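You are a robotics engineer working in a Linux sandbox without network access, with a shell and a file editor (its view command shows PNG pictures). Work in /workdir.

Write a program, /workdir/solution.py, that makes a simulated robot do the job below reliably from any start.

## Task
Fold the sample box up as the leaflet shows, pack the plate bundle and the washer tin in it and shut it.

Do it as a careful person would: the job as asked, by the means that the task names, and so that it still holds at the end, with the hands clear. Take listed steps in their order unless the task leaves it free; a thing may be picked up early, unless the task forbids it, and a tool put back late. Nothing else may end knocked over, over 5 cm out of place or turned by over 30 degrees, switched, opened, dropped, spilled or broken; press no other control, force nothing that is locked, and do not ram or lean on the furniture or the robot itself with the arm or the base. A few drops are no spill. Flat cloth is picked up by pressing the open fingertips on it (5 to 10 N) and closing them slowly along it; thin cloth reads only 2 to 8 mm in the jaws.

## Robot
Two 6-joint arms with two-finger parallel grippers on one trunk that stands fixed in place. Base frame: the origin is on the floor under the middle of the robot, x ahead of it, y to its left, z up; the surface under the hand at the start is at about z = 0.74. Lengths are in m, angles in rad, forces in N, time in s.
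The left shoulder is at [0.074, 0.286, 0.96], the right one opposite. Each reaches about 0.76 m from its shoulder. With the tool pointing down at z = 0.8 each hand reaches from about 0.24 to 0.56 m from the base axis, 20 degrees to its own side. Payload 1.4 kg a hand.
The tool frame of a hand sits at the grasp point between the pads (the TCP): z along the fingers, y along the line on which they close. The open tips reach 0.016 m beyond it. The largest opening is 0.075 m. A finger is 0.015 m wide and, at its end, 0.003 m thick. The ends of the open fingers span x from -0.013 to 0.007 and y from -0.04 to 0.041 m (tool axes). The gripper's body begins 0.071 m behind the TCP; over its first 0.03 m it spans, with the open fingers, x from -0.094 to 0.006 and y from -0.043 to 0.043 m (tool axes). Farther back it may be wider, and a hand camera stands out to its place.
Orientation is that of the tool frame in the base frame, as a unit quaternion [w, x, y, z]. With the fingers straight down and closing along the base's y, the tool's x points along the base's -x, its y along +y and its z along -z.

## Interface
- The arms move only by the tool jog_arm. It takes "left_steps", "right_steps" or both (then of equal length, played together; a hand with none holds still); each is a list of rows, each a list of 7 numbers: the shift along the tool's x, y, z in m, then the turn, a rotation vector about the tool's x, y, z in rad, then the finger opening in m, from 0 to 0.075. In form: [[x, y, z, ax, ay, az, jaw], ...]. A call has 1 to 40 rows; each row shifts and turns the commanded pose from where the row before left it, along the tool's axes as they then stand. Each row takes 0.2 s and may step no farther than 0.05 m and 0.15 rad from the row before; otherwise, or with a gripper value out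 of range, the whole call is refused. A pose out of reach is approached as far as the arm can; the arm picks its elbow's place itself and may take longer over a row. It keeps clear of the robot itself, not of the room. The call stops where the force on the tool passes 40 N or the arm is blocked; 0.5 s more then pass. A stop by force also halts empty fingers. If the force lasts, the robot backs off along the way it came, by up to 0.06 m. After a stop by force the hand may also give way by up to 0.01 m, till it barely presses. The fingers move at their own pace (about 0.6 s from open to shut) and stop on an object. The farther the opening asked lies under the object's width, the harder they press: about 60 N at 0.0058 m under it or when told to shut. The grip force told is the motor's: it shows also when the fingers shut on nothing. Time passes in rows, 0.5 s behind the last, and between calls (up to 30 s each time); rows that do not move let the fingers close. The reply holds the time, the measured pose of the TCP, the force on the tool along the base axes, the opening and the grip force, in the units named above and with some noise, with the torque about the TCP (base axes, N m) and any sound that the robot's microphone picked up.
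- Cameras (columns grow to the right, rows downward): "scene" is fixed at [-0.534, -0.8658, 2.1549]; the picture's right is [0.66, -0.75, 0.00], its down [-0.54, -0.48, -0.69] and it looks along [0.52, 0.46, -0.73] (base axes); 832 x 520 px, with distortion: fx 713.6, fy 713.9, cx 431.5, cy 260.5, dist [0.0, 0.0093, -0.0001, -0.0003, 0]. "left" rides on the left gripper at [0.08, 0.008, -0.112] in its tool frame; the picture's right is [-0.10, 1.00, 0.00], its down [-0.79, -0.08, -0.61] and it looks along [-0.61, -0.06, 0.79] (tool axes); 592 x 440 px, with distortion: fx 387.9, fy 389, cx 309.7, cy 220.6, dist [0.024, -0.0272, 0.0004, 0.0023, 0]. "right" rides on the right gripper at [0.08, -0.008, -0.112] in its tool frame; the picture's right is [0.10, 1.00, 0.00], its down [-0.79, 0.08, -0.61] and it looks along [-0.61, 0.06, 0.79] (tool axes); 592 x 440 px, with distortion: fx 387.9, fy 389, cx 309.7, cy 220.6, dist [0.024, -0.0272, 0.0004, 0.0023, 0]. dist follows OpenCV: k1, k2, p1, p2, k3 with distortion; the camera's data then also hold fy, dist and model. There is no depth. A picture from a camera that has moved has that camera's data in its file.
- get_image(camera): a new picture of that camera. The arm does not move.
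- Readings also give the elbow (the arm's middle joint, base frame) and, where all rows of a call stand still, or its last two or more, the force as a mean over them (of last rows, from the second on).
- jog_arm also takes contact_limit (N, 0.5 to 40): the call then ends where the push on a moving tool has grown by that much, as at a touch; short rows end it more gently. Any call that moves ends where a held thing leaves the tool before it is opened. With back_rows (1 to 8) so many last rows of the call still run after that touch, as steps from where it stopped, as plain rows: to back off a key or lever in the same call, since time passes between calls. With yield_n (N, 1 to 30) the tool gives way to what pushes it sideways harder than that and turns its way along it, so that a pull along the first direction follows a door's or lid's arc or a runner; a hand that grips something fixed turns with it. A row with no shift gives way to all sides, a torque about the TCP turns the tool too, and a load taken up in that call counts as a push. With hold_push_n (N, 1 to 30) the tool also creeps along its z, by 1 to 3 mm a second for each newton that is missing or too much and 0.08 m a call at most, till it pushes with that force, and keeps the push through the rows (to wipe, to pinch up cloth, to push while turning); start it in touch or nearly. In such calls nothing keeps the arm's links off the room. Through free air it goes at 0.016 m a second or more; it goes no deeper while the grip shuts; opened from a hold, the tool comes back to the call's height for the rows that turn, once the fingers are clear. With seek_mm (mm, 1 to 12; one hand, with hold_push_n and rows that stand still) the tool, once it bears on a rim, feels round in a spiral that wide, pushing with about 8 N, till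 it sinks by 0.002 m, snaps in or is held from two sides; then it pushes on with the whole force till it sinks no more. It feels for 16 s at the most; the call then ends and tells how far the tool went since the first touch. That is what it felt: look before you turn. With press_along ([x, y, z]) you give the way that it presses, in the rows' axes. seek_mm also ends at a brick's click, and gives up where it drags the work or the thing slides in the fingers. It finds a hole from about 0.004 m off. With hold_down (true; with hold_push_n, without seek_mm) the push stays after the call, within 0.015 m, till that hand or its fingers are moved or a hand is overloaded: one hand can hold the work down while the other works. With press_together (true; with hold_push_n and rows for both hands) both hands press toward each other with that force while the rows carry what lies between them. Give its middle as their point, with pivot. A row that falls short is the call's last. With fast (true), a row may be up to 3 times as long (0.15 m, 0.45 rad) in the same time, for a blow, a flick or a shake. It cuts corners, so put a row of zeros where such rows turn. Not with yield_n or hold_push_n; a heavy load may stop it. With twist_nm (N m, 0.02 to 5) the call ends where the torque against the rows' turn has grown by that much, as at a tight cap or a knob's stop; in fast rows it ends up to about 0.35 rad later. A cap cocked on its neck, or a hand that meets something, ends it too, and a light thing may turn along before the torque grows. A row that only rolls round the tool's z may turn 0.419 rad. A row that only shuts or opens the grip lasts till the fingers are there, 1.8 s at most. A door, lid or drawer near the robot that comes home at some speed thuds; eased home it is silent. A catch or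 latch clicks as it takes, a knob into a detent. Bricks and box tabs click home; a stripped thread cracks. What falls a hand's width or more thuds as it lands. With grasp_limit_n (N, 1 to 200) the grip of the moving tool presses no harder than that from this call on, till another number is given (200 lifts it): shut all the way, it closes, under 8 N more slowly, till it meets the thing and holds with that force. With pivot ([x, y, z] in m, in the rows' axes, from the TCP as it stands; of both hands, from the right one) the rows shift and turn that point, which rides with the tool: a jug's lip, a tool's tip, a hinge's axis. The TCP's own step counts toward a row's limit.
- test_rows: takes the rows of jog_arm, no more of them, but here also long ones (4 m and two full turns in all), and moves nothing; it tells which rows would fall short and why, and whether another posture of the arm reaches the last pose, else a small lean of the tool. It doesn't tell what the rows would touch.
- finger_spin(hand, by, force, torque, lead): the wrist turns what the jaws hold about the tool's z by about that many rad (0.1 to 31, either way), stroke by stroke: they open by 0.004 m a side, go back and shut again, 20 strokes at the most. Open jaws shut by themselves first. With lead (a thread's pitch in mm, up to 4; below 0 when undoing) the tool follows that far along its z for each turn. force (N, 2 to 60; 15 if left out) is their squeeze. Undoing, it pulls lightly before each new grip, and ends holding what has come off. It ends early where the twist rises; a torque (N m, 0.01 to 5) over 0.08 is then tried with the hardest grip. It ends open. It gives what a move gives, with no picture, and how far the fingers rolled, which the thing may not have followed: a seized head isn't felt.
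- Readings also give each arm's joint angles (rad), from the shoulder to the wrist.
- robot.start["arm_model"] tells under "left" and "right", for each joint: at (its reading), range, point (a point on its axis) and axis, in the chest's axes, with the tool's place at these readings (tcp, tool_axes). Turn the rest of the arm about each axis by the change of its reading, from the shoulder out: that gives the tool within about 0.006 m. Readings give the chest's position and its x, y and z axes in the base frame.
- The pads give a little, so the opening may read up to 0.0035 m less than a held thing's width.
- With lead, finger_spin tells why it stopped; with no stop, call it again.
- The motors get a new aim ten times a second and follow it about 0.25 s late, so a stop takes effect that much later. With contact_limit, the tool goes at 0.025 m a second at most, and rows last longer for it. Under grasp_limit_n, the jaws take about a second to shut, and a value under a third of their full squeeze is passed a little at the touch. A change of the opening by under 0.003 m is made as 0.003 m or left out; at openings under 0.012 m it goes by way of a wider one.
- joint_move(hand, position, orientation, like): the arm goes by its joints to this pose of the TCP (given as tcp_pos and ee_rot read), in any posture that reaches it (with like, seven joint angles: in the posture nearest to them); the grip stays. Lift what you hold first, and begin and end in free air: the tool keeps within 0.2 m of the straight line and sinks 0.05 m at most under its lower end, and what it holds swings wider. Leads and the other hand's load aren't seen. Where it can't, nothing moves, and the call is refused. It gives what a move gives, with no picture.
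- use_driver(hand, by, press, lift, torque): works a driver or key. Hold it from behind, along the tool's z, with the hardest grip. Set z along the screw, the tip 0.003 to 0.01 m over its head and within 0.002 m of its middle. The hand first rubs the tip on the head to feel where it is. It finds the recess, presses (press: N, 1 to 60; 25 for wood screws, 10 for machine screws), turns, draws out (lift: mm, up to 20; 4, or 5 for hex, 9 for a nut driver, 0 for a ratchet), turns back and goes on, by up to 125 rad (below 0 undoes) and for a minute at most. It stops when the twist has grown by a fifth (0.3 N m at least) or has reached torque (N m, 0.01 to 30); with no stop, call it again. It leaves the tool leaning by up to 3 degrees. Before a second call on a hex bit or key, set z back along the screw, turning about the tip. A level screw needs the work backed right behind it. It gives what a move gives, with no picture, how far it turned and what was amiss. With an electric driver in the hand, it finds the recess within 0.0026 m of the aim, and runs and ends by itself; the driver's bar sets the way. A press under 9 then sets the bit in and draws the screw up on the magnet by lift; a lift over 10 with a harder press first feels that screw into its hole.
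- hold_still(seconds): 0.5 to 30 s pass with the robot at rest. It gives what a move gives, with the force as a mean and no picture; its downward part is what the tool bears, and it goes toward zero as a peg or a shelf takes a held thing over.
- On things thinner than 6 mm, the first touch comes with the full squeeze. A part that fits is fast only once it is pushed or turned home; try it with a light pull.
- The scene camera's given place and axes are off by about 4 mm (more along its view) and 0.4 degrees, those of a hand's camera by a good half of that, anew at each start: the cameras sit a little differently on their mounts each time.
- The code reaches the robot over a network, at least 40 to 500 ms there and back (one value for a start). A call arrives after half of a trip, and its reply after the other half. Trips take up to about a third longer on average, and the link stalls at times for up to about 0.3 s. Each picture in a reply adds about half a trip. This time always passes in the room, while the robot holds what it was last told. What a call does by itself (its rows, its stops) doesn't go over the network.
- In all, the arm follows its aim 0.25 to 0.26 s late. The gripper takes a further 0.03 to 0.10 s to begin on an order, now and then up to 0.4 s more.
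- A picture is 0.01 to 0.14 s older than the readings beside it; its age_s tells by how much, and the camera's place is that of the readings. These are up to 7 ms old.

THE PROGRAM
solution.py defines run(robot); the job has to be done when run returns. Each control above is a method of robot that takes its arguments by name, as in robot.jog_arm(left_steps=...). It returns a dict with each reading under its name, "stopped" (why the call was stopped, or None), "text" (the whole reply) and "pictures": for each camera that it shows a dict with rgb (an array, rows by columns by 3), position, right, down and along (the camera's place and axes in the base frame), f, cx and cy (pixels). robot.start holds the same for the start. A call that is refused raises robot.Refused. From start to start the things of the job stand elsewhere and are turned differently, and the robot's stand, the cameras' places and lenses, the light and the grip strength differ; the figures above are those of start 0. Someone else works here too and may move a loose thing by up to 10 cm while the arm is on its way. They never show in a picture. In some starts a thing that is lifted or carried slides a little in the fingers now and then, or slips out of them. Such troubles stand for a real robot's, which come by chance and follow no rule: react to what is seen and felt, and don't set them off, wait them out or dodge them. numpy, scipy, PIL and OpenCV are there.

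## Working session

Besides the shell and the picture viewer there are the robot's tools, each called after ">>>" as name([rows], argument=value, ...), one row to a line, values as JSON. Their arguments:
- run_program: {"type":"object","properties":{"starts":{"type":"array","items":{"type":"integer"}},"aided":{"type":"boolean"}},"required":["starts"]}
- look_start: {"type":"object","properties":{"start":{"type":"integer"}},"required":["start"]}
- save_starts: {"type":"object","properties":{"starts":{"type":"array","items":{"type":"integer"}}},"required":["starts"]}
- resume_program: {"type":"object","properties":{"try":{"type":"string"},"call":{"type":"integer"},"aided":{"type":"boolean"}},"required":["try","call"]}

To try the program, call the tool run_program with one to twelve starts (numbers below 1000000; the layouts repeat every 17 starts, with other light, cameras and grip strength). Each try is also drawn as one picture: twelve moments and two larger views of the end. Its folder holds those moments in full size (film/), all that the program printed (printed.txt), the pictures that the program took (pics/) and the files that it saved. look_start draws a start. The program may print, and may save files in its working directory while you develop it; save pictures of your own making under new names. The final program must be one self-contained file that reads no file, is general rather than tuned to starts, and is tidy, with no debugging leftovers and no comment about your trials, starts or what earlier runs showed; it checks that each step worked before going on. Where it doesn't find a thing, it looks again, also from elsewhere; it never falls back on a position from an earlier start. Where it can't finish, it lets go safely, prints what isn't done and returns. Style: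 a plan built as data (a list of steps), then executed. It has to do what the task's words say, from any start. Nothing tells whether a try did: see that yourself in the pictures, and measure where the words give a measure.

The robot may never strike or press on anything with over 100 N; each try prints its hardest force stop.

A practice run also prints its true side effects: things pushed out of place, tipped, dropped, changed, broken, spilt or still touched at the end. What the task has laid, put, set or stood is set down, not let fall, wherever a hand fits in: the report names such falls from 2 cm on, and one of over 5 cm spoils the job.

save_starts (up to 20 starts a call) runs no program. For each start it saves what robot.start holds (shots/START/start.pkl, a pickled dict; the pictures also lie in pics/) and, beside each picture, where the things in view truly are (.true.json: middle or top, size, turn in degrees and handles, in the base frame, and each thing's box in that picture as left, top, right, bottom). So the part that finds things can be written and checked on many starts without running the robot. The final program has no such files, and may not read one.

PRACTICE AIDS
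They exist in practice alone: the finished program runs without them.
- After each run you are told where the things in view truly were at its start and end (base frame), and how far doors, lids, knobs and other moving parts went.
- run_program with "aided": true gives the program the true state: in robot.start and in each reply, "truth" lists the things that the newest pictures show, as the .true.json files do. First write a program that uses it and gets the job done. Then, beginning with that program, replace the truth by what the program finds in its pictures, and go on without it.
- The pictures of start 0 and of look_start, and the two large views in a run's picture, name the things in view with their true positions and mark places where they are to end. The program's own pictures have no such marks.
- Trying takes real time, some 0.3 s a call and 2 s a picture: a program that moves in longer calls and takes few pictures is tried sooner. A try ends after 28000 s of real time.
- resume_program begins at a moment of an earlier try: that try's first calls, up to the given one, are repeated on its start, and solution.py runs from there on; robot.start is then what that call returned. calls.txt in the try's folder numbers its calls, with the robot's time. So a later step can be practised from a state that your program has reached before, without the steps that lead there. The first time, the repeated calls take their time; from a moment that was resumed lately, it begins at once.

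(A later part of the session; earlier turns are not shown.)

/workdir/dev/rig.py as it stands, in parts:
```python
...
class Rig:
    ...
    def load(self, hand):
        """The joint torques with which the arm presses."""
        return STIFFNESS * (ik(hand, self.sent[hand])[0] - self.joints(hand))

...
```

```bash
cd /workdir/dev; cat fold.py ops.py e30.py
```

```text
def on_panel(pl, name, along, out, depth=0.0, angles={}):
    """A point given from a crease's middle (depth: toward the inner face), with some creases at other angles."""
    p = PANELS[name]
    return apply(panel_poses({**pl.angles, **angles})[name], p.hinge + along * crease_axis(name) + out * p.out + depth * Z)

def panel_axes(pl, name, angles={}):
    R = panel_poses({**pl.angles, **angles})[name][:3, :3]
    return R @ crease_axis(name), R @ PANELS[name].out, R @ Z

def width(name):
    p = PANELS[name]
    return 0.057 if name == 'inner wall' else ((p.outline - p.hinge[:2]) @ p.out[:2]).max()

LEANS = np.arange(-0.7, 0.75, 0.1)
MOMENT = 0.2

SLOW = 0.0035

def landing(key, height=0.07):
    """Keys that set the fingers down gently at a key."""
    free = key._replace(force=NONE)
    return [free._replace(point=key.point + height * Z), free._replace(point=key.point + 0.01 * Z), free._replace(step=SLOW), key]

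def edge_stances(out, swivels=(-0.1, 0, 0.1)):
    found, costs = stances(out, LEANS, swivels)
    return found, costs + 30 * np.maximum(0, found[:, 2, 0] - 0.35)

def hold_stroke(point, force=22, on='base', jaw=0.05, angles={}):
    keys = landing(Key(point, jaw, -force * Z))
    return Stroke(keys[:-1] + [keys[-1]._replace(angles=angles)], *stances(X, LEANS, np.arange(0, 3.1, 0.2)), (on,))

def upright_stroke(pl, name, along, force=14):
    """Pinches a wall, sets it upright and presses the box down by it."""
    shape = {name: 90}; point = on_panel(pl, name, along, width(name) - 0.022, 0, shape)
    keys = [Key(point + 0.065 * Z, 0.06), Key(point, 0.06), Key(point, 0.03), Key(point, 0.015), Key(point, 0.001, angles=shape), Key(point, 0.001, angles=shape),
            Key(point, 0.001, -force * Z, angles=shape)]
    return Stroke(keys, *stances(PANELS[name].out, LEANS), (name,))

def lift_keys(pl, name, along, shape, end, push, lift, lean, jaw, side, follow=0.0):
    axis, out = crease_axis(name), PANELS[name].out; L = width(name)
    sink = on_panel(pl, name, along, L, -0.0015, shape(0))[2]
    def key(a, r, force, step=0.005):
        return Key(on_panel(pl, name, along, r, -0.0015, shape(a)) - sink * Z, jaw, force, side * out, (follow * np.radians(a) - lean) * axis, shape(a), step)
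    def load(a, share):
        _, o, n = panel_axes(pl, name, shape(a)); return -push * o + lift * share * n
    keys = landing(key(0, L + 0.009, -3 * Z, 0.02)) + [key(0, L, -2 * Z - push * out)]
    keys += [key(s * end, L, load(s * end, min(1, 2.5 * s)), step) for s, step in ((0.1, 0.003), (0.4, 0.006), (0.7, 0.006), (1, 0.006))]
    keys += [key(0.7 * end, L, load(0.7 * end, 0.3), 0.012), key(0.4 * end, L, load(0.4 * end, 0), 0.012), key(0.35 * end, L + 0.015, NONE, 0.012)]
    return keys + [keys[-1]._replace(point=keys[-1].point + 0.05 * Z)]

def pry_strokes(pl, name, edge, along, end=35):
    """Holds a narrow panel down and lifts the rest of the blank by the opposite edge."""
    shape = lambda a: {name: a, 'held': name}
    keys = lift_keys(pl, edge, along, shape, end, 6, 2.0, 0.15, 0.045, 1, 0.6)
    lifter = Stroke(keys, *edge_stances(PANELS[edge].out), (edge, PANELS[edge].parent))
    return lifter, hold_stroke(on_panel(pl, name, -along, 0.021, 0.0015, shape(0)), 22, name, 0.03, shape(end))

def hoist_strokes(pl, name, handle, along, spot, end=36):
    """Holds a panel down and lifts the rest of the blank by a panel that stands up."""
    shape = lambda a: {name: a, 'held': name}
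    thick = 0.0096 if handle == 'front wall' else CARD
    def grip(a, depth=0.024): return on_panel(pl, handle, along, width(handle) - depth, (thick - CARD) / 2, shape(a))
    def key(a, jaw, share=0.0, depth=0.024, step=0.008):
        way = (grip(a + 1) - grip(a)) / np.radians(1)
        turn = panel_poses({**pl.angles, **shape(a)})[handle][:3, :3] @ rot(-np.pi / 2 * crease_axis(handle))
        return Key(grip(a, depth), jaw, share * (0.25 * way / (way @ way) + 0.4 * Z), NONE, rotvec(turn), shape(a), step)
    shut = thick - 0.002
    keys = [key(0, 0.04, depth=-0.04, step=0.02), key(0, 0.04, step=0.02)] + [key(0, shut)] * 3
    keys += [key(s * end, shut, share) for s, share in ((0.35, 1), (0.7, 1), (1, 0.7), (0.65, 0.3), (0.3, 0))]
    keys += [key(0.3 * end, 0.04), key(0.3 * end, 0.04), key(0.3 * end, 0.04, depth=-0.04, step=0.02)]
    lifter = Stroke(keys, *stances(PANELS[handle].out, LEANS), (handle, 'wall top', 'inner wall'))
    return lifter, hold_stroke(on_panel(pl, name, *spot, 0.0015, shape(0)), 20, name, 0.03, shape(end))

def sweep_keys(pl, name, along, shape, angles, lever, lean, jaws, side):
    axis, out = crease_axis(name), PANELS[name].out; L = width(name); keys = []
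    for i, a in enumerate(angles):
        _, o, n = panel_axes(pl, name, shape(a)); slope = np.arctan2(o[2], o @ out) % (2 * np.pi)
        edge = on_panel(pl, name, along, L, -0.0015, shape(a))
        tilt = np.interp(slope, [1.6, 2.2], [lean, 0])
        overlap = np.interp(slope, [1.1, 1.6], [0.006, 0.012])
        way = -o if slope + tilt > np.pi / 2 else rot(-tilt * axis) @ -Z
        lift = (0.06 + 0.16 * a / 135) / lever
        push = np.interp(slope, [0.4, 1.1], [0.2 / lever, 0])
        key = Key(edge + overlap * way, np.interp(a, *jaws), -push * o + lift * n, side * out, -tilt * axis, shape(a), 0.007)
        if i == 0:
            low = key.point * [1, 1, 0]
            keys += landing(key._replace(point=low + 0.012 * out, force=-2 * Z, step=0.02))
            key = key._replace(point=low, force=-Z - push * out, step=0.005)
        keys.append(key)
    return keys

def panel_stroke(pl, name, along, end, start):
    keys = sweep_keys(pl, name, along, lambda a: {name: a}, [start] + list(np.linspace(20, end, 11)), width(name), 0.2, ([70, 125], [0.045, 0.02]), 1)
    return Stroke(keys, *edge_stances(PANELS[name].out), (name, PANELS[name].parent))

def ear_stroke(pl, name, end=150):
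    axis, _, inward = panel_axes(pl, name, {name: 0}); upward = np.sign(axis[2])
    def key(a, F, depth=-0.0055, dz=0):
        point = on_panel(pl, name, -0.017 * upward, 0.043, depth, {name: a}); point[2] = min(point[2], 0.016) + dz
        return Key(point, 0.0, F * panel_axes(pl, name, {name: a})[2] * [1, 1, 0], NONE, np.radians(np.clip(a, 0, 120) - 90) * 0.85 * upward * Z, {name: a}, 0.01)
    a0 = min(pl.angles[name], 90)
    keys = [key(a0, 0, -0.028, 0.06), key(a0, 0, -0.028)] + [key(a, 3.0 if a < 45 else 1.2) for a in np.linspace(a0 + 10, end, 9)]
    keys += [key(end * 0.58, 0, -0.014), key(end * 0.58, 0, -0.014, 0.06)]
    found, costs = stances(X, [-0.3, -0.15, 0, 0.15, 0.3], (-0.4, -0.2, 0, 0.2, 0.4), [-0.15, 0, 0.15])
    ahead = found[:, :, 0] @ PANELS[name].out < 0
    costs = costs + 6 * np.maximum(0, -(rot(keys[0].tilt) @ found)[:, :, 2] @ (inward * [1, 1, 0]))
    return Stroke(keys, found[ahead], costs[ahead], (name, PANELS[name].parent))

def front_shape(a):
    bend = max(a - 90, 0) / 2
    return {'front wall': a - 2 * bend, 'wall top': bend, 'inner wall': bend}

FRONT = ('inner wall', 'wall top', 'front wall', 'left front ear', 'right front ear')

def front_stroke(pl, way):
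    name = 'inner wall'; out = PANELS[name].out; shape = front_shape; along = -0.042 * way
    keys = sweep_keys(pl, name, along, shape, [10, 22, 35, 50, 65, 80, 90], 0.117, 0.45, ([25, 80], [0, 0.055]), -1)
    def roll(a, F, jaw=None):
        p = on_panel(pl, name, along, 0.037, -0.0015, shape(a)); p[2] = max(p[2], 0.03)
        return Key(p, jaw or p[1] + 0.088, np.array(F, float), -out, NONE, shape(a), 0.007)
    keys += [roll(120, (0, 3, -1.7), 0.055), roll(140, (0, 2.4, -3), 0.055), roll(160, (0, 1.5, -4.2), 0.055), roll(180, (0, 0, -5.5), 0.055)]
    keys += [roll(200, (0, -1, -5.5)), roll(220, (0, -1, -4)), roll(240, (0, -1, -2)), roll(255, (0, 0, 0))]
    found, costs = stances(out, (-0.42, 0.42), (-0.08, 0, 0.08))
    used = (found[:, 2, 0] > 0) & (found[:, 0, 0] * way > 0)
    return Stroke(keys, found[used], costs[used], FRONT)

def pair(pl, options, box=None, quiet=False):
    """options: [(hand, stroke, hold)]"""
    t = time.time(); best = (np.inf,)
    for h, st, hs in options:
        cost, R = pl.choose({h: st, OTHER[h]: hs}, box)
        if cost < best[0]: best = cost, h, st, hs, R
    cost, h, st, hs, R = best; o = OTHER[h]
    if quiet: return cost
    print('pair', h, 'cost %.2f' % cost, R[h][:, 2], R[h][:, 0], 'hold', hs.keys[-1].point * 1000, R[o][:, 2], R[o][:, 0], 'time %.1f' % (time.time() - t))
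    if cost > 100: raise Failure('no stance')
    return h, o, st, pl.aims(R[h], st.keys), pl.aims(R[o], hs.keys)


def shifted(aims, d): return [a._replace(pose=pose(p=d) @ a.pose) for a in aims]

def touch_down(rig, h, aims, rest):
    """Sets the fingers down; returns the further aims, moved to the height that was felt."""
    rig.move({h: aims}); dz = rig.miss(h)[2]; print('  down %s %.1f' % (h[0], dz * 1000))
    return shifted(rest, np.clip(dz, -0.004, 0.004) * Z)

def let_go(rig, o, H):
    rig.move({o: [H[2], H[0]]})

def where(rig, h, label=''):
    B = inv(rig.belief.box()); a = rig.aim[h]
    print('  %.0fs' % rig.reading['time'], label, h[0], 'aim', apply(B @ a.pose, a.at) * 1000, 'miss', B[:3, :3] @ rig.miss(h) * 1000, 'F', B[:3, :3] @ rig.reading[h + '_contact_force'], 'w %.1f' % (rig.reading[h + '_grip_width'] * 1000), 'lag %.0fmm %.0fdeg' % tuple(np.linalg.norm(as_vector(inv(rig.sent[h]) @ read_pose(rig.reading, h)).reshape(2, 3), axis=1) * [1000, 57.3]))

def drag(pl, goal, spots={'left': (0, -0.06), 'right': (0, 0.22)}, N=9):
    rig = pl.rig; M = inv(rig.belief.box()) @ rig.belief.box(np.array(goal)); st = {}
    for h, p in spots.items():
        p = np.r_[p, CARD]; d = apply(M, p) - p; d = d * 1.15 + 0.003 * unit(d); t = rotvec(M[:3, :3])
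        keys = landing(Key(p, 0.05, -N * Z))
        keys += [Key(p + d * s, 0.05, -N * Z + 0.55 * N * unit(d) * f, tilt=t * s, step=0.008) for s, f in ((0, 1), (1, 1), (1, 0))] + [Key(p + d + z * Z, 0.05, tilt=t) for z in (0.004, 0.07)]
        st[h] = Stroke(keys, *stances(X, LEANS, np.arange(0, 3.1, 0.3)), ('base',))
    cost, R = pl.choose(st); A = {h: pl.aims(R[h], st[h].keys) for h in st}; print('drag cost %.2f' % cost)
    for h in A: pl.travel(h, A[h][0])
    rig.move({h: A[h][1:4] for h in A}); rig.move({h: A[h][4:] for h in A}); sync(pl, ('scene',), 'dragged'); print('  left', (np.array(goal) - rig.belief.x[:3]) * [1000, 1000, 57.3])

def take_places(pl, h, o, A, H):
    rig = pl.rig
    try: pl.travel(h, A[0]); pl.travel(o, H[0])
    except Failure:
        print('  via park'); pl.travel(o, PARK[o]); pl.travel(h, A[0]); pl.travel(o, H[0])
    rig.move({o: H[1:]}); where(rig, o, 'hold')

def pry(pl, options):
    rig = pl.rig; print('--- pry')
    h, o, st, A, H = pair(pl, options); take_places(pl, h, o, A, H)
    A = touch_down(rig, h, A[1:4], A); rig.move({h: A[4:5]}); where(rig, h, 'edge')
    rig.move({h: A[5:9]}); where(rig, h, 'up'); peek(rig)
    rig.move({h: A[9:]}); let_go(rig, o, H); sync(pl, (h, o, 'scene'), 'free')

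def peek(rig, cam='scene'): print('   #%d' % (rig.robot.n + 1), {short(k): v['now'] for k, v in things(rig.robot.get_image(camera=cam)).items() if abs(v.get('now', 0)) > 1.5 and k.startswith('sample')})

def hoist(pl, name, grips):
    rig = pl.rig; print('--- hoist', name)
    h, o, st, A, H = pair(pl, [(h, *hoist_strokes(pl, name, *g)) for h in SIDE for g in grips]); take_places(pl, h, o, A, H)
    rig.move({h: A[1:5]}); where(rig, h, 'grip %.1f' % rig.reading[h + '_finger_force'])
    rig.move({h: A[5:8]}); where(rig, h, 'up'); peek(rig)
    rig.move({h: A[8:]}); let_go(rig, o, H); sync(pl, (h, o, 'scene'), 'free')

def fold_panel(pl, h, name, along, end, spots, hold=2, probe=()):
    rig = pl.rig; print('---', name); st = panel_stroke(pl, name, along, end, min(pl.angles[name], 15))
    h, o, st, A, H = pair(pl, [(h, st, hold_stroke(np.array([x, y, CARD]), on=on, angles={name: end})) for x, y, on in spots]); take_places(pl, h, o, A, H)
    A = touch_down(rig, h, A[1:4], A); i = 4
    for j in [4 + k for k in probe] + [len(A) - 1]:
        rig.move({h: A[i:j + 1]}); where(rig, h); sync(pl, (h,), 'want %.0f' % st.keys[j].angles[name]); i = j + 1
    rig.robot.hold_still(seconds=hold)
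    back = [a._replace(force=NONE) for a in A[-2:-4:-1]]
    rig.move({h: back + [back[-1]._replace(pose=up(back[-1].pose, 0.06))]}); let_go(rig, o, H); sync(pl, (h, 'scene'), 'free')

def fold_ear(pl, h, name, spot, on, hold=2):
    rig = pl.rig; print('---', name)
    h, o, st, A, H = pair(pl, [(h, ear_stroke(pl, name), hold_stroke(np.array(spot), 12, on))]); take_places(pl, h, o, A, H)
    rig.move({h: A[1:5]}); where(rig, h); peek(rig, h); rig.move({h: A[5:-2]}); rig.robot.hold_still(seconds=hold); where(rig, h); peek(rig, h)
    rig.move({h: A[-2:]}); let_go(rig, o, H); sync(pl, (h, 'scene'), 'free')

def unpinch(rig, o):
    a = rig.aim[o]._replace(force=NONE); rig.move({o: [a]}); rig.grip(o, 0.04); a = a._replace(jaw=0.04); rig.move({o: [a._replace(pose=up(a.pose, 0.065))]})

def roll_front(pl, h='left'):
    rig = pl.rig; print('--- roll')
    h, o, st, A, H = pair(pl, [(h, front_stroke(pl, way), upright_stroke(pl, 'left side', 0.045, 10)) for way in (1, -1)]); take_places(pl, h, o, A, H)
    A = touch_down(rig, h, A[1:4], A); rig.move({h: A[4:11]}); pk(rig, h, 'up'); rig.move({h: A[11:14]}); pk(rig, h, 'over'); save(rig)
    unpinch(rig, o); sync(pl, (h,))
    side = upright_stroke(pl, 'right side', -0.045, 12); cost, R = pl.choose({o: side}); print('cost', cost); H = pl.aims(R[o], side.keys)
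    pl.travel(o, H[0]); rig.move({o: H[1:]}); pk(rig, h, 'held'); save(rig)
    for a in A[14:]: rig.move({h: [a]}); pk(rig, h, '')
    save(rig); rig.grip(h, 0.0, 8, grasp_limit_n=12); pk(rig, h, 'light')
    a = A[-1]; T = pose(p=rig.tips(h) - apply(a.pose, END)) @ a.pose; T = up(T, TABLE + 0.058 - apply(T, HEEL)[2])
    for F in (3, 10, 17, 24): rig.move({h: [Aim(T, 0.0, -F * Z, HEEL, 0.005)]}); pk(rig, h, 'press')
    save(rig); rig.move({h: [Aim(T, 0.0, NONE, HEEL)]}); rig.grip(h, 0.03, 5); pk(rig, h, 'open'); save(rig)
def nudge(pl, h, name, along):
    rig = pl.rig; st = upright_stroke(pl, name, along, 0); cost, R = pl.choose({h: st}); A = pl.aims(R[h], st.keys); print('nudge cost %.2f' % cost)
    pl.travel(h, A[0]); rig.move({h: A[1:]}); where(rig, h); peek(rig, h); rig.move({h: [A[2], A[1], A[0]]}); sync(pl, (h, 'scene'))

def pk(rig, h, label):
    t = things(rig.robot.get_image(camera=h)); B = inv(rig.belief.box()); a = rig.aim[h]
    print('#%d' % rig.robot.n, label, apply(B, rig.tips(h, a.at)) * 1000, 'F', B[:3, :3] @ rig.reading[h + '_contact_force'], 'w%.0f' % (1000 * rig.reading[h + '_grip_width']), [t.get(tname(n), {}).get('now') for n in WATCH], 'grip %.0f' % rig.reading[h + '_finger_force'])
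WATCH = ['front wall', 'wall top', 'inner wall', 'left side', 'right side']
def run(robot):
    rig = restore(robot, '/workdir/runs/053_start11/state167.pkl'); pl = planner(rig, 0.66); h = 'left'; o = 'right'; B = rig.belief.box()
    R = B[:3, :3].T @ rig.aim[h].pose[:3, :3]
    def go(y, z, F, jaw, label='x'):
        rig.move({h: pl.aims(R, [Key(np.array([0.042, y, z]), jaw, np.array(F, float), Y, step=0.006)])})
        if label: pk(rig, h, label)
    go(-0.039, 0.058, (0, 0, -5.5), 0.055); go(-0.041, 0.042, (0, -1, -6), 0.05); go(-0.044, 0.025, (0, -2, -6), 0.044); save(rig)
    go(-0.057, 0.024, (0, -1, -4), 0.03); save(rig)
    go(-0.063, 0.024, (0, 0, -2), 0.03)
    for n in (12, 25, 45): rig.grip(h, 0.0, 8, grasp_limit_n=n); pk(rig, h, 'grip')
    save(rig); rig.grip(h, 0.03, 5); pk(rig, h, 'open'); save(rig)
```

```bash
cd /workdir/dev; cat calib.py flat.py tips.py; cat e29.py e28.py off2.py; cat mont.py; ls ../runs/054_start11 ../runs/054_start11/pics | head -50
```

```text
# ---------------------------------------------------------------- what is known about arms, cameras and the box's place

def read_pose(reading, hand):
    w, x, y, z = reading[hand + '_ee_rot']
    return pose(Rotation.from_quat([x, y, z, w]).as_matrix(), reading[hand + '_tcp_pos'])


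def camera_pose(picture):
    return pose(frame(picture['along'], np.asarray(picture['right'])), picture['position'])


def small(v):
    return pose(rot(v[..., 3:]), v[..., :3])


def as_vector(T):
    return np.concatenate([T[..., :3, 3], rotvec(T[..., :3, :3])], -1)


class Belief:
    """A Kalman filter over the box's place, the scene camera's error and each arm's errors:
    stand, joint zeros, flex under load, camera mount, and a rest that holds only near the last look."""

    ARM = np.r_[[0.002] * 3, [0.005] * 3, [0.035] * 6, FLEX * [0, 1, 1, 0.4, 0.4, 0], [0.002] * 3, [0.004] * 3,
                [0.0011] * 3, [0.0035] * 3]
    AT = {'left': 9, 'right': 39}

    def __init__(self, start):
        self.x = np.zeros(69)
        self.P = np.diag(np.r_[0.1, 0.1, 0.3, 0.004, 0.004, 0.007, [0.007] * 3, self.ARM, self.ARM] ** 2)
        self.looked = {h: ik(h, read_pose(start, h))[0] for h in SIDE}
        self.mount = {h: inv(read_pose(start, h)) @ camera_pose(start['pictures'][h]) for h in SIDE}
        self.scene = camera_pose(start['pictures']['scene'])

    def nearness(self, hand, q):
        return np.exp(-np.linalg.norm((q - self.looked[hand]) * [1, 1, 1, 0.7, 0.7, 0.3], axis=-1) / 0.8)

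    def box(self, x=None):
        x = self.x if x is None else x
        return pose(rot(x[..., 2:3] * Z), x[..., :1] * X + x[..., 1:2] * Y + TABLE * Z)

    def tool(self, hand, q, x=None):
        """Where the tool truly is when the joints read q."""
        p = (self.x if x is None else x)[..., self.AT[hand]:]
        T = fk(hand, q + p[..., 6:12] - (FLEX + p[..., 12:18]) * weight_torques(chain(hand, q)))
        return twist(p[..., :6], shoulder(hand)) @ T @ small(p[..., 24:30] * self.nearness(hand, q)[..., None])

    def joints(self, hand, T):
        """The readings at which the tool truly has the pose T, and their margin to the limits."""
        aim = T
        for _ in range(3):
            q = ik(hand, aim)[0]
            aim = aim @ inv(self.tool(hand, q)) @ T
        return ik(hand, aim)

    def camera(self, name, q=None, x=None):
        x = self.x if x is None else x
        if name == 'scene':
            return self.scene @ small(x[..., 3:9])
        return self.tool(name, q, x) @ self.mount[name] @ small(x[..., self.AT[name] + 18:self.AT[name] + 24])

    def posture(self, picture, hand):
        return ik(hand, camera_pose(picture) @ inv(self.mount[hand]))[0]

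    def move_on(self, hand, q):
        """Lets the local rest fade for a look from a new posture."""
        k, near = slice(self.AT[hand] + 24, self.AT[hand] + 30), min(self.nearness(hand, q), 0.97)
        self.x[k] *= near
        self.P[k] *= near
        self.P[:, k] *= near
        self.P[k, k] += np.diag((1 - near ** 2) * self.ARM[24:] ** 2)
        self.looked[hand] = q

    def loosen(self, shift, turn):
        """The box may have moved."""
        self.P[:3, :3] += np.diag([shift, shift, turn]) ** 2

    def place(self, x, y, yaw, shift=0.01, turn=0.04):
        self.x[:3], self.P[:3], self.P[:, :3] = (x, y, yaw), 0, 0
        self.loosen(shift, turn)

    def view(self, name, q, x=None):
        """The box's pose in a camera's frame."""
        return inv(self.camera(name, q, x)) @ self.box(x)

    def slope(self, function, x):
        values = function(np.vstack([x, x + 1e-6 * np.eye(len(x))]))
        return values[0], (values[1:] - values[0]).T / 1e-6

    def view_spread(self, name, q):
        seen = inv(self.view(name, q))
        J = self.slope(lambda x: as_vector(seen @ self.view(name, q, x)), self.x)[1]
        return J @ self.P @ J.T

    def learn(self, function, information):
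        """Takes in that function(state) is zero, with this inverse covariance."""
        x = self.x
        for _ in range(3):
            miss, J = self.slope(function, x)
            gain = self.P @ J.T @ information @ np.linalg.inv(np.eye(len(miss)) + J @ self.P @ J.T @ information)
            x = self.x - gain @ (miss + J @ (self.x - x))
        self.x, P = x, self.P - gain @ J @ self.P
        self.P = (P + P.T) / 2

    def learn_view(self, name, q, seen, information):
        self.learn(lambda x: as_vector(inv(seen) @ self.view(name, q, x)), information)


CARD = 0.003
WING = [(82.2, 143.5), (90, 145), (98, 150.5), (108, 159), (116, 170), (129.5, 194), (129.5, 265), (82.2, 282.5)]
HALF = [(0, -198.2), (31, -198.2), (33.5, -201.5), (62.5, -201.5), (65, -198.2), (81.3, -198.2), (84.6, -140), (87, -138.3),
        (131, -138.3), (140.3, -119.5), (140.3, -78.2), (141.8, -78.2), (141.8, 78.2), (140.3, 78.2), (140.3, 119.5), (131, 138.3),
        (83.3, 138.3), (83.3, 143.5)] + WING[1:-1] + [(83.3, 282.2), (83.3, 290.5), (77.3, 290.5), (66, 336), (0, 336)]
OUTLINE = np.array(HALF[1:-1] + [(-x, y) for x, y in HALF[-2:0:-1]]) / 1000


def project(picture, P):
    """The pixels of points given in the camera's frame."""
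    z = np.maximum(P[..., 2], 1e-3)
    x, y = np.clip(P[..., 0] / z, -1.3, 1.3), np.clip(P[..., 1] / z, -1.3, 1.3)
    k1, k2, p1, p2, k3 = picture.get('dist', np.zeros(5))
    r = x * x + y * y
    g = 1 + r * (k1 + r * (k2 + r * k3))
    return np.stack([picture['f'] * (x * g + 2 * p1 * x * y + p2 * (r + 2 * x * x)) + picture['cx'],
                     picture.get('fy', picture['f']) * (y * g + p1 * (r + 2 * y * y) + 2 * p2 * x * y) + picture['cy']], -1)


def edge_points(poly, step):
    P, N = [], []
    for a, b in zip(poly, np.roll(poly, -1, 0)):
        L = np.linalg.norm(b - a)
        if L < 0.007: continue
        d = (b - a) / L
        for t in np.linspace(0.002, L - 0.002, max(int(L / step), 2)):
            P.append([*(a + d * t), CARD]); N.append([d[1], -d[0], 0])
    return np.array(P), np.array(N)


def find_edges(img, uv, nv, reach, free):
    s = np.arange(-reach - 2, reach + 2.01, 0.5)
    pts = uv[:, None] + nv[:, None] * s[None, :, None]
    prof = map_coordinates(img, [pts[..., 1], pts[..., 0]], order=1, mode='nearest')
    ok = map_coordinates(free, [pts[..., 1], pts[..., 0]], order=0, mode='constant', cval=0) > 0
    g = (prof[:, :-4] - prof[:, 4:]) * (ok[:, :-4] & ok[:, 4:]); s = s[2:-2]
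    k = np.clip(g.argmax(1), 1, len(s) - 2); i = np.arange(len(k))
    a, b, c = g[i, k - 1], g[i, k], g[i, k + 1]
    off = s[k] + 0.25 * np.clip((a - c) / np.minimum(a - 2 * b + c, -1e-6), -2, 2)
    return off, b * ok[i, k + 2] * ok[:, len(ok[0]) // 2] * (np.abs(s[k]) < reach - 0.4)


def free_mask(cam, T, jaw):
    h, w = cam['rgb'].shape[:2]
    free = np.ones((h, w), np.uint8)
    for s in (-1, 1):
        y = s * jaw / 2
        P = [[x, y + s * t, z] for x, t, z in ((0.008, -0.001, 0.017), (0.008, 0.004, 0.017), (-0.01, -0.001, 0.017), (-0.01, 0.004, 0.017), (0.008, 0.019, -0.071),
                                               (0.008, -0.001, -0.071), (-0.09, -0.001, -0.062), (-0.09, 0.017, -0.062), (0.008, 0.016, -0.045))]
        cv2.fillConvexPoly(free, cv2.convexHull(project(cam, apply(T, P)).astype(np.int32)), 0)
    P = [[x, y, z] for x in (0.008, -0.09) for y in (-0.056, 0.056) for z in (-0.069, -0.09)]
    cv2.fillConvexPoly(free, cv2.convexHull(project(cam, apply(T, P)).astype(np.int32)), 0)
    free = cv2.erode(free, np.ones((13, 13), np.uint8))
    free[:2] = free[-2:] = 0; free[:, :2] = free[:, -2:] = 0
    return free


def fit_flat(cam, V, spread, free, reaches=(40, 30, 20, 12, 8, 5, 3, 3)):
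    P, N = edge_points(OUTLINE, 0.004)
    img = cv2.GaussianBlur(cam['rgb'][:, :, 2].astype(np.float32), (0, 0), 0.8)
    tot = np.zeros(6); prior = np.linalg.inv(spread * 2)
    for reach in reaches:
        T = V @ small(tot)
        W = apply(T, P); uv = project(cam, W)
        tv = project(cam, apply(T, P + 0.001 * np.cross(N, Z))) - uv
        nv = unit(np.column_stack([tv[:, 1], -tv[:, 0]]))
        nv *= np.sign(((project(cam, apply(T, P + 0.001 * N)) - uv) * nv).sum(1))[:, None]
        off, g = find_edges(img, uv, nv, reach, free)
        use = (g > 15) & (W[:, 2] > 0.03)
        if use.sum() < 15: return None
        J = ((project(cam, apply(T @ small(np.eye(6) * 1e-5), P[use])) - uv[use]) * nv[use]).sum(-1).T / 1e-5
        r = off[use]; d = np.zeros(6)
        for s in (reach, reach / 2, reach / 3, max(reach / 5, 0.7)):
            w = 1 / (1 + ((r - J @ d) / s) ** 2) ** 2 / max(1, reach / 4) ** 2
            H = J.T @ (w[:, None] * J)
            d = np.linalg.solve(H + prior, J.T @ (w * r) - prior @ tot)
        tot += d
    res = r - J @ d
    return dict(T=V @ small(tot), H=H, n=int((np.abs(res) < 1.5).sum()), of=len(res), rms=float(np.sqrt(np.median(res ** 2))))


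FINGER_END = np.array([0.0057, 0.0021, TIP])


def finger_end(picture, near):
    """The pixel at which a finger ends, close to this one; None against a dark or broken background."""
    u, v = np.round(near).astype(int) - [20, 22]
    patch = cv2.resize(picture['rgb'][v:v + 44, u:u + 40, 0].astype(np.float32), None, fx=4, fy=4, interpolation=cv2.INTER_CUBIC)
    dark, light = np.percentile(patch[-24:], 10), np.percentile(patch[:120], 35)
    count, labels, stats, _ = cv2.connectedComponentsWithStats((patch < (dark + light) / 2).astype(np.uint8))
    if light < dark + 45 or count < 2:
        return None
    blob = 1 + stats[1:, cv2.CC_STAT_AREA].argmax()
    top = stats[blob, cv2.CC_STAT_TOP]
    columns = np.nonzero(labels[top:top + 10] == blob)[1]
    if not 8 < top < 150 or not 12 < np.ptp(columns) < 48:
        return None
    return (np.array([columns.mean(), top]) - 1.5) / 4 + [u, v]


def learn_finger_ends(belief, hand, picture, jaw):
    """Fixes the camera's mount by where it sees the open fingers."""
    k = belief.AT[hand] + 18
    for side in (1, -1):
        end = (FINGER_END + Y * jaw / 2) * [1, side, 1]
        predicted = lambda x: project(picture, apply(inv(belief.mount[hand] @ small(x[..., k:k + 6])), end))
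        near, J = belief.slope(predicted, belief.x)
        found = finger_end(picture, near)
        if found is not None and (found - near) @ np.linalg.solve(J @ belief.P @ J.T + np.eye(2), found - near) < 20:
            belief.learn(lambda x: predicted(x) - found, np.eye(2))
def run(robot):
    rig = restore(robot, '/workdir/runs/036_start11/state043.pkl'); pl = planner(rig, 0.66)
    fold_panel(pl, 'left', 'left side', -0.03, 170, [(0.02, 0.06, 'base'), (0.02, 0.11, 'back wall')]); save(rig)
    hoist(pl, 'right side', [('left side', a, (b, 0.021)) for a, b in ((-0.03, -0.03), (-0.03, 0), (0.03, 0.03))]); save(rig)
    assert min(pl.angles['left side'], pl.angles['right side']) > 5
    fold_panel(pl, 'left', 'right side', 0.03, 170, [(-0.02, 0.06, 'base'), (0, 0.11, 'back wall')]); save(rig)
    assert min(pl.angles['left side'], pl.angles['right side']) > 60
    for n in ('left front ear', 'right front ear'): fold_ear(pl, 'left', n, (0, 0.11, 0.003), 'back wall'); save(rig)
    for n in ('left back ear', 'right back ear'): fold_ear(pl, 'right', n, (0, -0.11, 0.003), 'front wall'); save(rig)
    assert min(pl.angles[n] for n in CREASES if 'ear' in n) > 60; hoist(pl, 'front wall', [('right side', -0.045, (0, 0.032)), ('left side', 0.045, (0, 0.032))]); save(rig)
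    assert pl.angles['front wall'] > 4
    pl.travel('right', PARK['right']); nudge(pl, 'left', 'left side', -0.03); save(rig)
    roll_front(pl)
def roll_front(pl):
    rig = pl.rig; print('--- roll'); st = front_stroke(pl, 0.015)
    h, o, st, A, H = pair(pl, [('left', st, upright_stroke(pl, 'right side', -0.045))]); take_places(pl, h, o, A, H)
    A = touch_down(rig, h, A[1:4], A); i = 4
    for j in [7, 10] + list(range(12, len(A))):
        rig.move({h: A[i:j + 1]}); where(rig, h, '%.0f' % sum(st.keys[j].angles.values())); peek(rig, h); i = j + 1
        if j in (13, 16): save(rig)
    save(rig); last = A[-1]._replace(force=NONE)
    for w in (0.01, 0.007):
        rig.move({h: [last._replace(jaw=w)] * 3}); where(rig, h, 'grip %.0f' % rig.reading[h + '_finger_force']); peek(rig, h); print(rig.reading['text'][-150:] if 'lick' in rig.reading['text'] else '')
    rig.move({h: [last._replace(jaw=0.03)] * 3}); peek(rig, h)
def nudge(pl, h, name, along):
    rig = pl.rig; st = upright_stroke(pl, name, along, 0); cost, R = pl.choose({h: st}); A = pl.aims(R[h], st.keys); print('nudge cost %.2f' % cost)
    pl.travel(h, A[0]); rig.move({h: A[1:]}); where(rig, h); peek(rig, h); rig.move({h: [A[2], A[1], A[0]]}); sync(pl, (h, 'scene'))
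def run(robot):
    rig = restore(robot, '/workdir/runs/040_start11/state152.pkl'); pl = planner(rig, 0.66)
    pl.travel('right', PARK['right']); nudge(pl, 'left', 'left side', -0.03); save(rig)
    roll_front(pl)
import sys
src=''.join(open('/workdir/dev/%s.py'%f).read() for f in 'kin body calib flat tips rig card plan xp fold'.split()); exec(src)
class R: start=pickle.load(open('/workdir/shots/0/start.pkl','rb')); Refused=Exception
rig=Rig(R); rig.angles={}; pl=planner(rig,0.66)
for a in sys.argv[1:]:
    x,y,yaw=map(float,a.split(',')); rig.belief.place(x,y,np.radians(yaw)); print(a)
    pl.angles=dict.fromkeys(CREASES,0.0)
    for n,e in (('left side','right side'),('right side','left side')):
        print('  ',n,{h:np.array([pair(pl,[(h,*pry_strokes(pl,n,e,al))],quiet=True) for al in (-0.04,0,0.04)]) for h in SIDE})
    pl.angles.update({k:90 for k in CREASES if 'side' in k or 'ear' in k or k in('front wall','wall top','inner wall')})
    for n,e in (('left wing','right wing'),('right wing','left wing')):
        print('  ',n,{h:np.array([pair(pl,[(h,*pry_strokes(pl,n,e,al))],quiet=True) for al in (-0.04,-0.01,0.01,0.04)]) for h in SIDE})
import sys,glob
from PIL import Image,ImageDraw
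def mont(files,out,cols=3,w=592):
    ims=[Image.open(f).convert('RGB') for f in files]
    ims=[i.resize((w,int(i.height*w/i.width)),Image.LANCZOS) for i in ims]
    h=max(i.height for i in ims)
    M=Image.new('RGB',(w*min(cols,len(ims)),h*((len(ims)+cols-1)//cols)))
    for k,(i,f) in enumerate(zip(ims,files)):
        ImageDraw.Draw(i).text((4,4),f.split('/')[-1],fill=(255,255,0))
        M.paste(i,(w*(k%cols),h*(k//cols)))
    M.save(out)
if __name__=='__main__':
    mont(sys.argv[3:],'/workdir/v/m.png',int(sys.argv[1]),int(sys.argv[2]))
../runs/054_start11:
calls.txt
film
film.png
pics
printed.txt
solution.py
state173.pkl
state175.pkl
state183.pkl
state185.pkl

../runs/054_start11/pics:
217_left.json
217_left.png
219_left.json
219_left.png
221_left.json
221_left.png
223_left.json
223_left.png
225_left.json
225_left.png
228_left.json
228_left.png
230_left.json
230_left.png
232_left.json
232_left.png
234_left.json
234_left.png
236_left.json
236_left.png
```

View /workdir/start0/pics/000_scene.png

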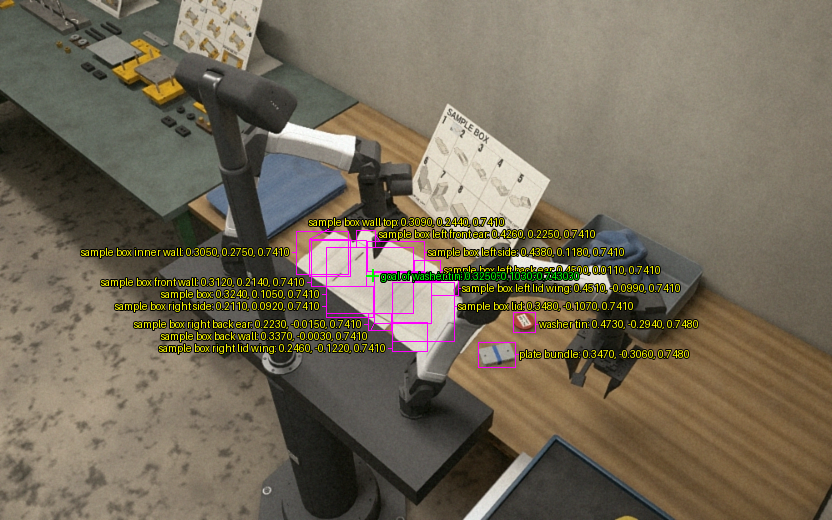

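View /workdir/runs/054_start11/film.png

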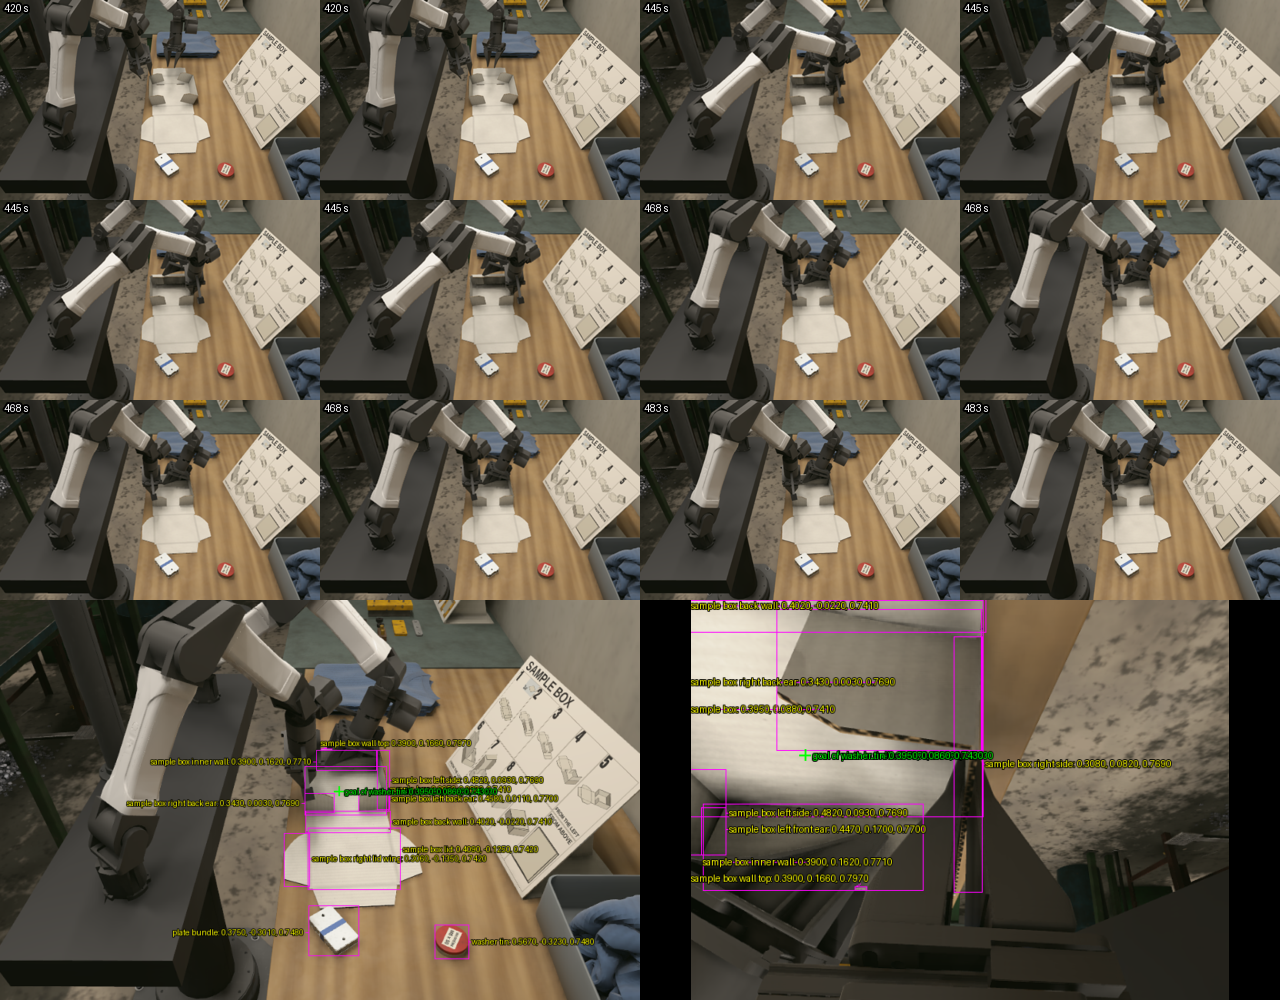

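```bash
cd /workdir; cat runs/054_start11/printed.txt | tail -30; tail -25 runs/054_start11/calls.txt | cut -c1-250; ls runs/054_start11/film; ls v
```

```text
#169 x [ 40.1 -36.6  54. ] F [-0.8  0.7  2.2] w55 [90.2, 85.8, 14.3, 89.0, 90.0] grip 0
#171 x [ 39.8 -43.   39.3] F [0.7 1.2 3.5] w50 [89.2, 97.4, 25.9, 90.0, 90.0] grip 1
#173 x [ 40.4 -47.5  20.9] F [ 1.5 -0.4  5. ] w44 [89.3, 96.3, 48.6, 90.0, 90.0] grip 0
== saved call 173
#175 x [ 40.4 -55.3  21.6] F [0.7 2.3 2.2] w30 [89.2, 96.2, 55.6, 90.0, 90.0] grip 2
== saved call 175
#177 x [ 39.8 -55.3  22.5] F [-0.5  2.4 -0.1] w30 [89.0, 96.3, 55.5, 90.0, 90.0] grip 1
#179 grip [ 40.3 -58.8  22.3] F [ 0.2  0.5 -0.4] w23 [88.9, 96.0, 64.4, 90.0, 90.0] grip 9
#181 grip [ 40.6 -59.4  22.7] F [-0.3 -0.3  0.3] w21 [88.9, 89.4, 73.8, 89.1, 89.9] grip 20
#183 grip [ 41.5 -64.7  24. ] F [2.6 0.9 1. ] w9 [89.9, 71.8, 108.4, 88.4, 90.0] grip 43
== saved call 183
#185 open [ 39.  -63.5  23.7] F [0.  0.4 0.2] w30 [89.6, 77.5, 101.5, 88.6, 89.9] grip 0
== saved call 185
161 446.9 s jog_arm
162 448.6 s jog_arm
163 450.3 s jog_arm
164 450.7 s get_image
165 454.9 s jog_arm
166 459.2 s jog_arm
167 459.6 s get_image
168 461.4 s jog_arm
169 461.8 s get_image
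170 464.0 s jog_arm
171 464.4 s get_image
172 466.1 s jog_arm
173 466.5 s get_image
174 468.0 s jog_arm
175 468.3 s get_image
176 469.6 s jog_arm
177 469.9 s get_image
178 473.6 s jog_arm
179 474.0 s get_image
180 476.7 s jog_arm
181 477.1 s get_image
182 479.8 s jog_arm
183 480.1 s get_image
184 482.4 s jog_arm
185 482.8 s get_image
00_420s.png
01_420s.png
02_445s.png
03_445s.png
04_445s.png
05_445s.png
06_468s.png
07_468s.png
08_468s.png
09_468s.png
10_483s.png
11_483s.png
leaf.png
m.png
rect.png
scenes0.png
scenes1.png
scenes2.png
```

View /workdir/v/leaf.png

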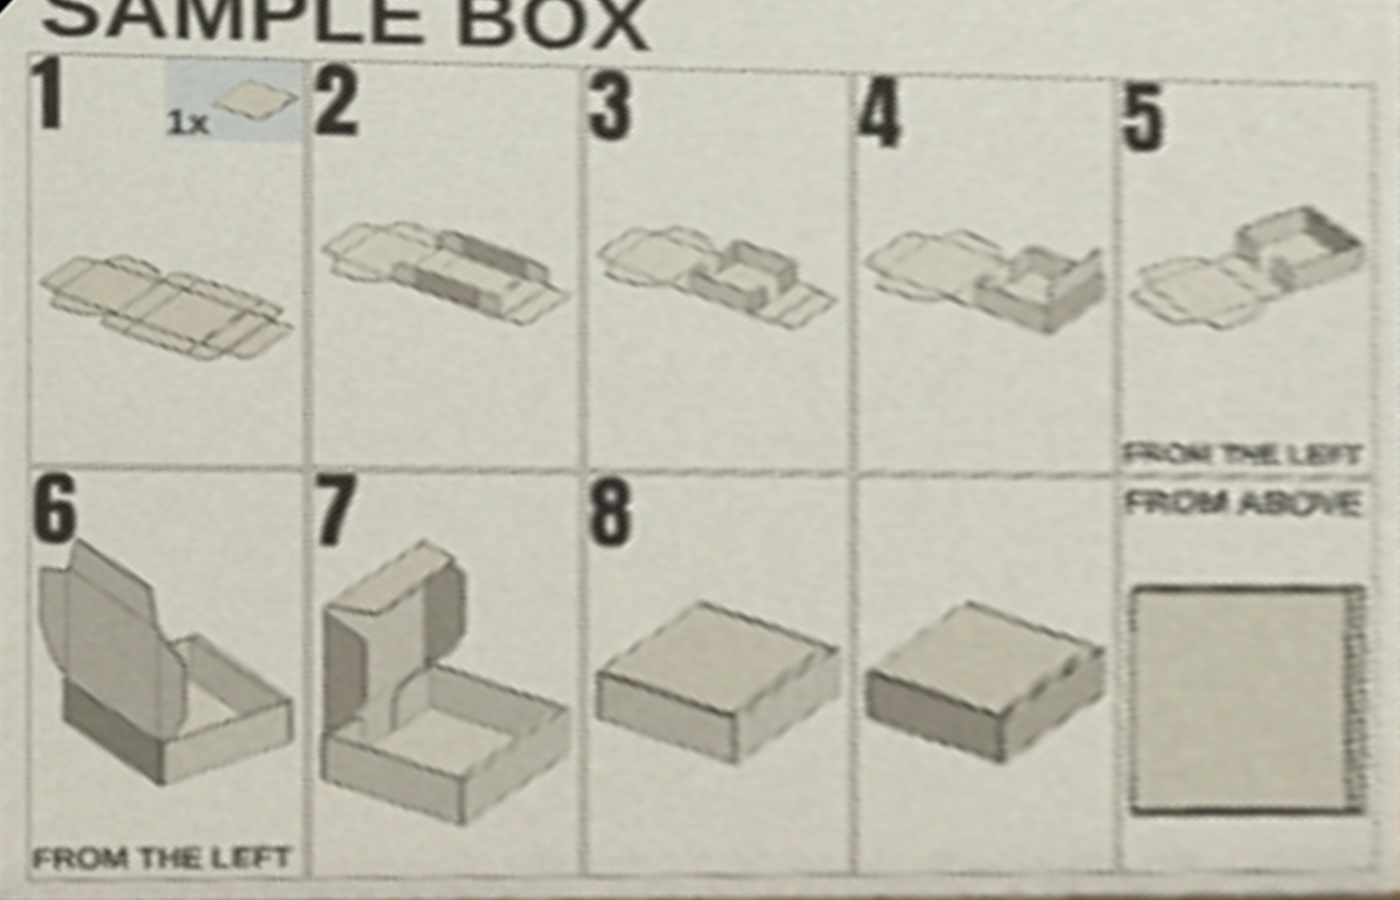

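```bash
cd /workdir; python3 - <<'E'
import json,glob
f=sorted(glob.glob('shots/11/**/*scene*.true.json',recursive=True)); print(f)
t=json.load(open(f[0])); 
for x in (t['things'] if isinstance(t,dict) else t): print(json.dumps(x)[:420])
if isinstance(t,dict): print({k:v for k,v in t.items() if k!='things'})
E
```

```text
['shots/11/pics/000_scene.true.json']
{"name": "sample box", "centre": [0.434, 0.087, 0.741], "size": [0.173, 0.163, 0.003], "yaw": -180.0, "tilt": 0, "foot_top_z": [0.74, 0.743], "box": [417, 218, 524, 277]}
{"name": "plate bundle", "centre": [0.375, -0.301, 0.748], "size": [0.08, 0.047, 0.016], "yaw": -54.0, "tilt": 0, "foot_top_z": [0.74, 0.756], "box": [401, 397, 466, 462]}
{"name": "sample box inside", "top": [0.434, 0.085, 0.743], "size": [0.146, 0.126], "yaw": -180.0}
{"name": "washer tin", "centre": [0.567, -0.323, 0.748], "size": [0.054, 0.054, 0.016], "yaw": -119.0, "tilt": 0, "foot_top_z": [0.74, 0.756], "box": [565, 422, 609, 466]}
{"name": "folded work shirt", "centre": [0.49, 0.546, 0.769], "size": [0.286, 0.372, 0.02], "yaw": -89.0, "tilt": 0, "foot_top_z": [0.76, 0.779], "box": [406, 80, 572, 144]}
{"name": "sample box inner wall", "centre": [0.434, 0.257, 0.741], "handles": [[0.434, 0.277, 0.741]], "moves": "turns", "axis": [1.0, 0.0, 0.0], "pivot": [0.434, 0.23, 0.741], "now": -0.0, "shut_open": [90.0, 0.0], "box": [422, 183, 510, 199]}
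{"name": "sample box right front ear", "centre": [0.32, 0.194, 0.741], "handles": [[0.324, 0.217, 0.741]], "moves": "turns", "axis": [1.0, 0.0, 0.0], "pivot": [0.319, 0.165, 0.741], "now": -0.0, "shut_open": [90.0, 0.0], "box": [391, 200, 419, 219]}
{"name": "folded work shirt", "centre": [0.507, 0.551, 0.749], "size": [0.286, 0.372, 0.02], "yaw": -91.0, "tilt": 0, "foot_top_z": [0.736, 0.762], "box": [407, 104, 572, 151]}
{"name": "sample box wall top", "centre": [0.434, 0.227, 0.741], "moves": "turns", "axis": [1.0, 0.0, 0.0], "pivot": [0.434, 0.224, 0.741], "now": -0.0, "shut_open": [90.0, 0.0], "box": [422, 199, 511, 201]}
{"name": "sample box front wall", "centre": [0.434, 0.196, 0.741], "moves": "turns", "axis": [1.0, 0.0, 0.0], "pivot": [0.434, 0.169, 0.741], "now": -0.0, "shut_open": [90.0, 0.0], "box": [420, 200, 515, 218]}
{"name": "top tool cabinet drawer", "centre": [-0.1, -0.717, 0.872], "handles": [[-0.1, -0.554, 0.912]], "moves": "slides", "axis": [0.0, 1.0, 0.0], "now": 0.0, "shut_open": [0.0, 0.375]}
{"name": "sample box lid flap", "centre": [0.435, -0.226, 0.741], "handles": [[0.435, -0.242, 0.741]], "moves": "turns", "axis": [-1.0, 0.0, 0.0], "pivot": [0.435, -0.203, 0.741], "now": 0.0, "shut_open": [90.0, 0.0], "box": [421, 372, 532, 401]}
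{"name": "sample box right side", "centre": [0.32, 0.087, 0.741], "moves": "turns", "axis": [0.0, 1.0, 0.0], "pivot": [0.348, 0.087, 0.741], "now": -0.0, "shut_open": [90.0, 0.0], "box": [385, 219, 420, 276]}
{"name": "sample box left front ear", "centre": [0.548, 0.195, 0.741], "handles": [[0.537, 0.217, 0.741]], "moves": "turns", "axis": [1.0, 0.0, 0.0], "pivot": [0.549, 0.165, 0.741], "now": -0.0, "shut_open": [90.0, 0.0], "box": [513, 200, 543, 219]}
{"name": "second tool cabinet drawer", "centre": [-0.1, -0.717, 0.779], "handles": [[-0.1, -0.554, 0.819]], "moves": "slides", "axis": [0.0, 1.0, 0.0], "now": 0.0, "shut_open": [0.0, 0.375]}
{"name": "sample box right lid wing", "centre": [0.331, -0.13, 0.741], "handles": [[0.314, -0.143, 0.741]], "moves": "turns", "axis": [0.0, 1.0, 0.0], "pivot": [0.353, -0.127, 0.741], "now": 0.0, "shut_open": [90.0, 0.0], "box": [397, 301, 420, 370]}
{'time_s': 0.0}
```

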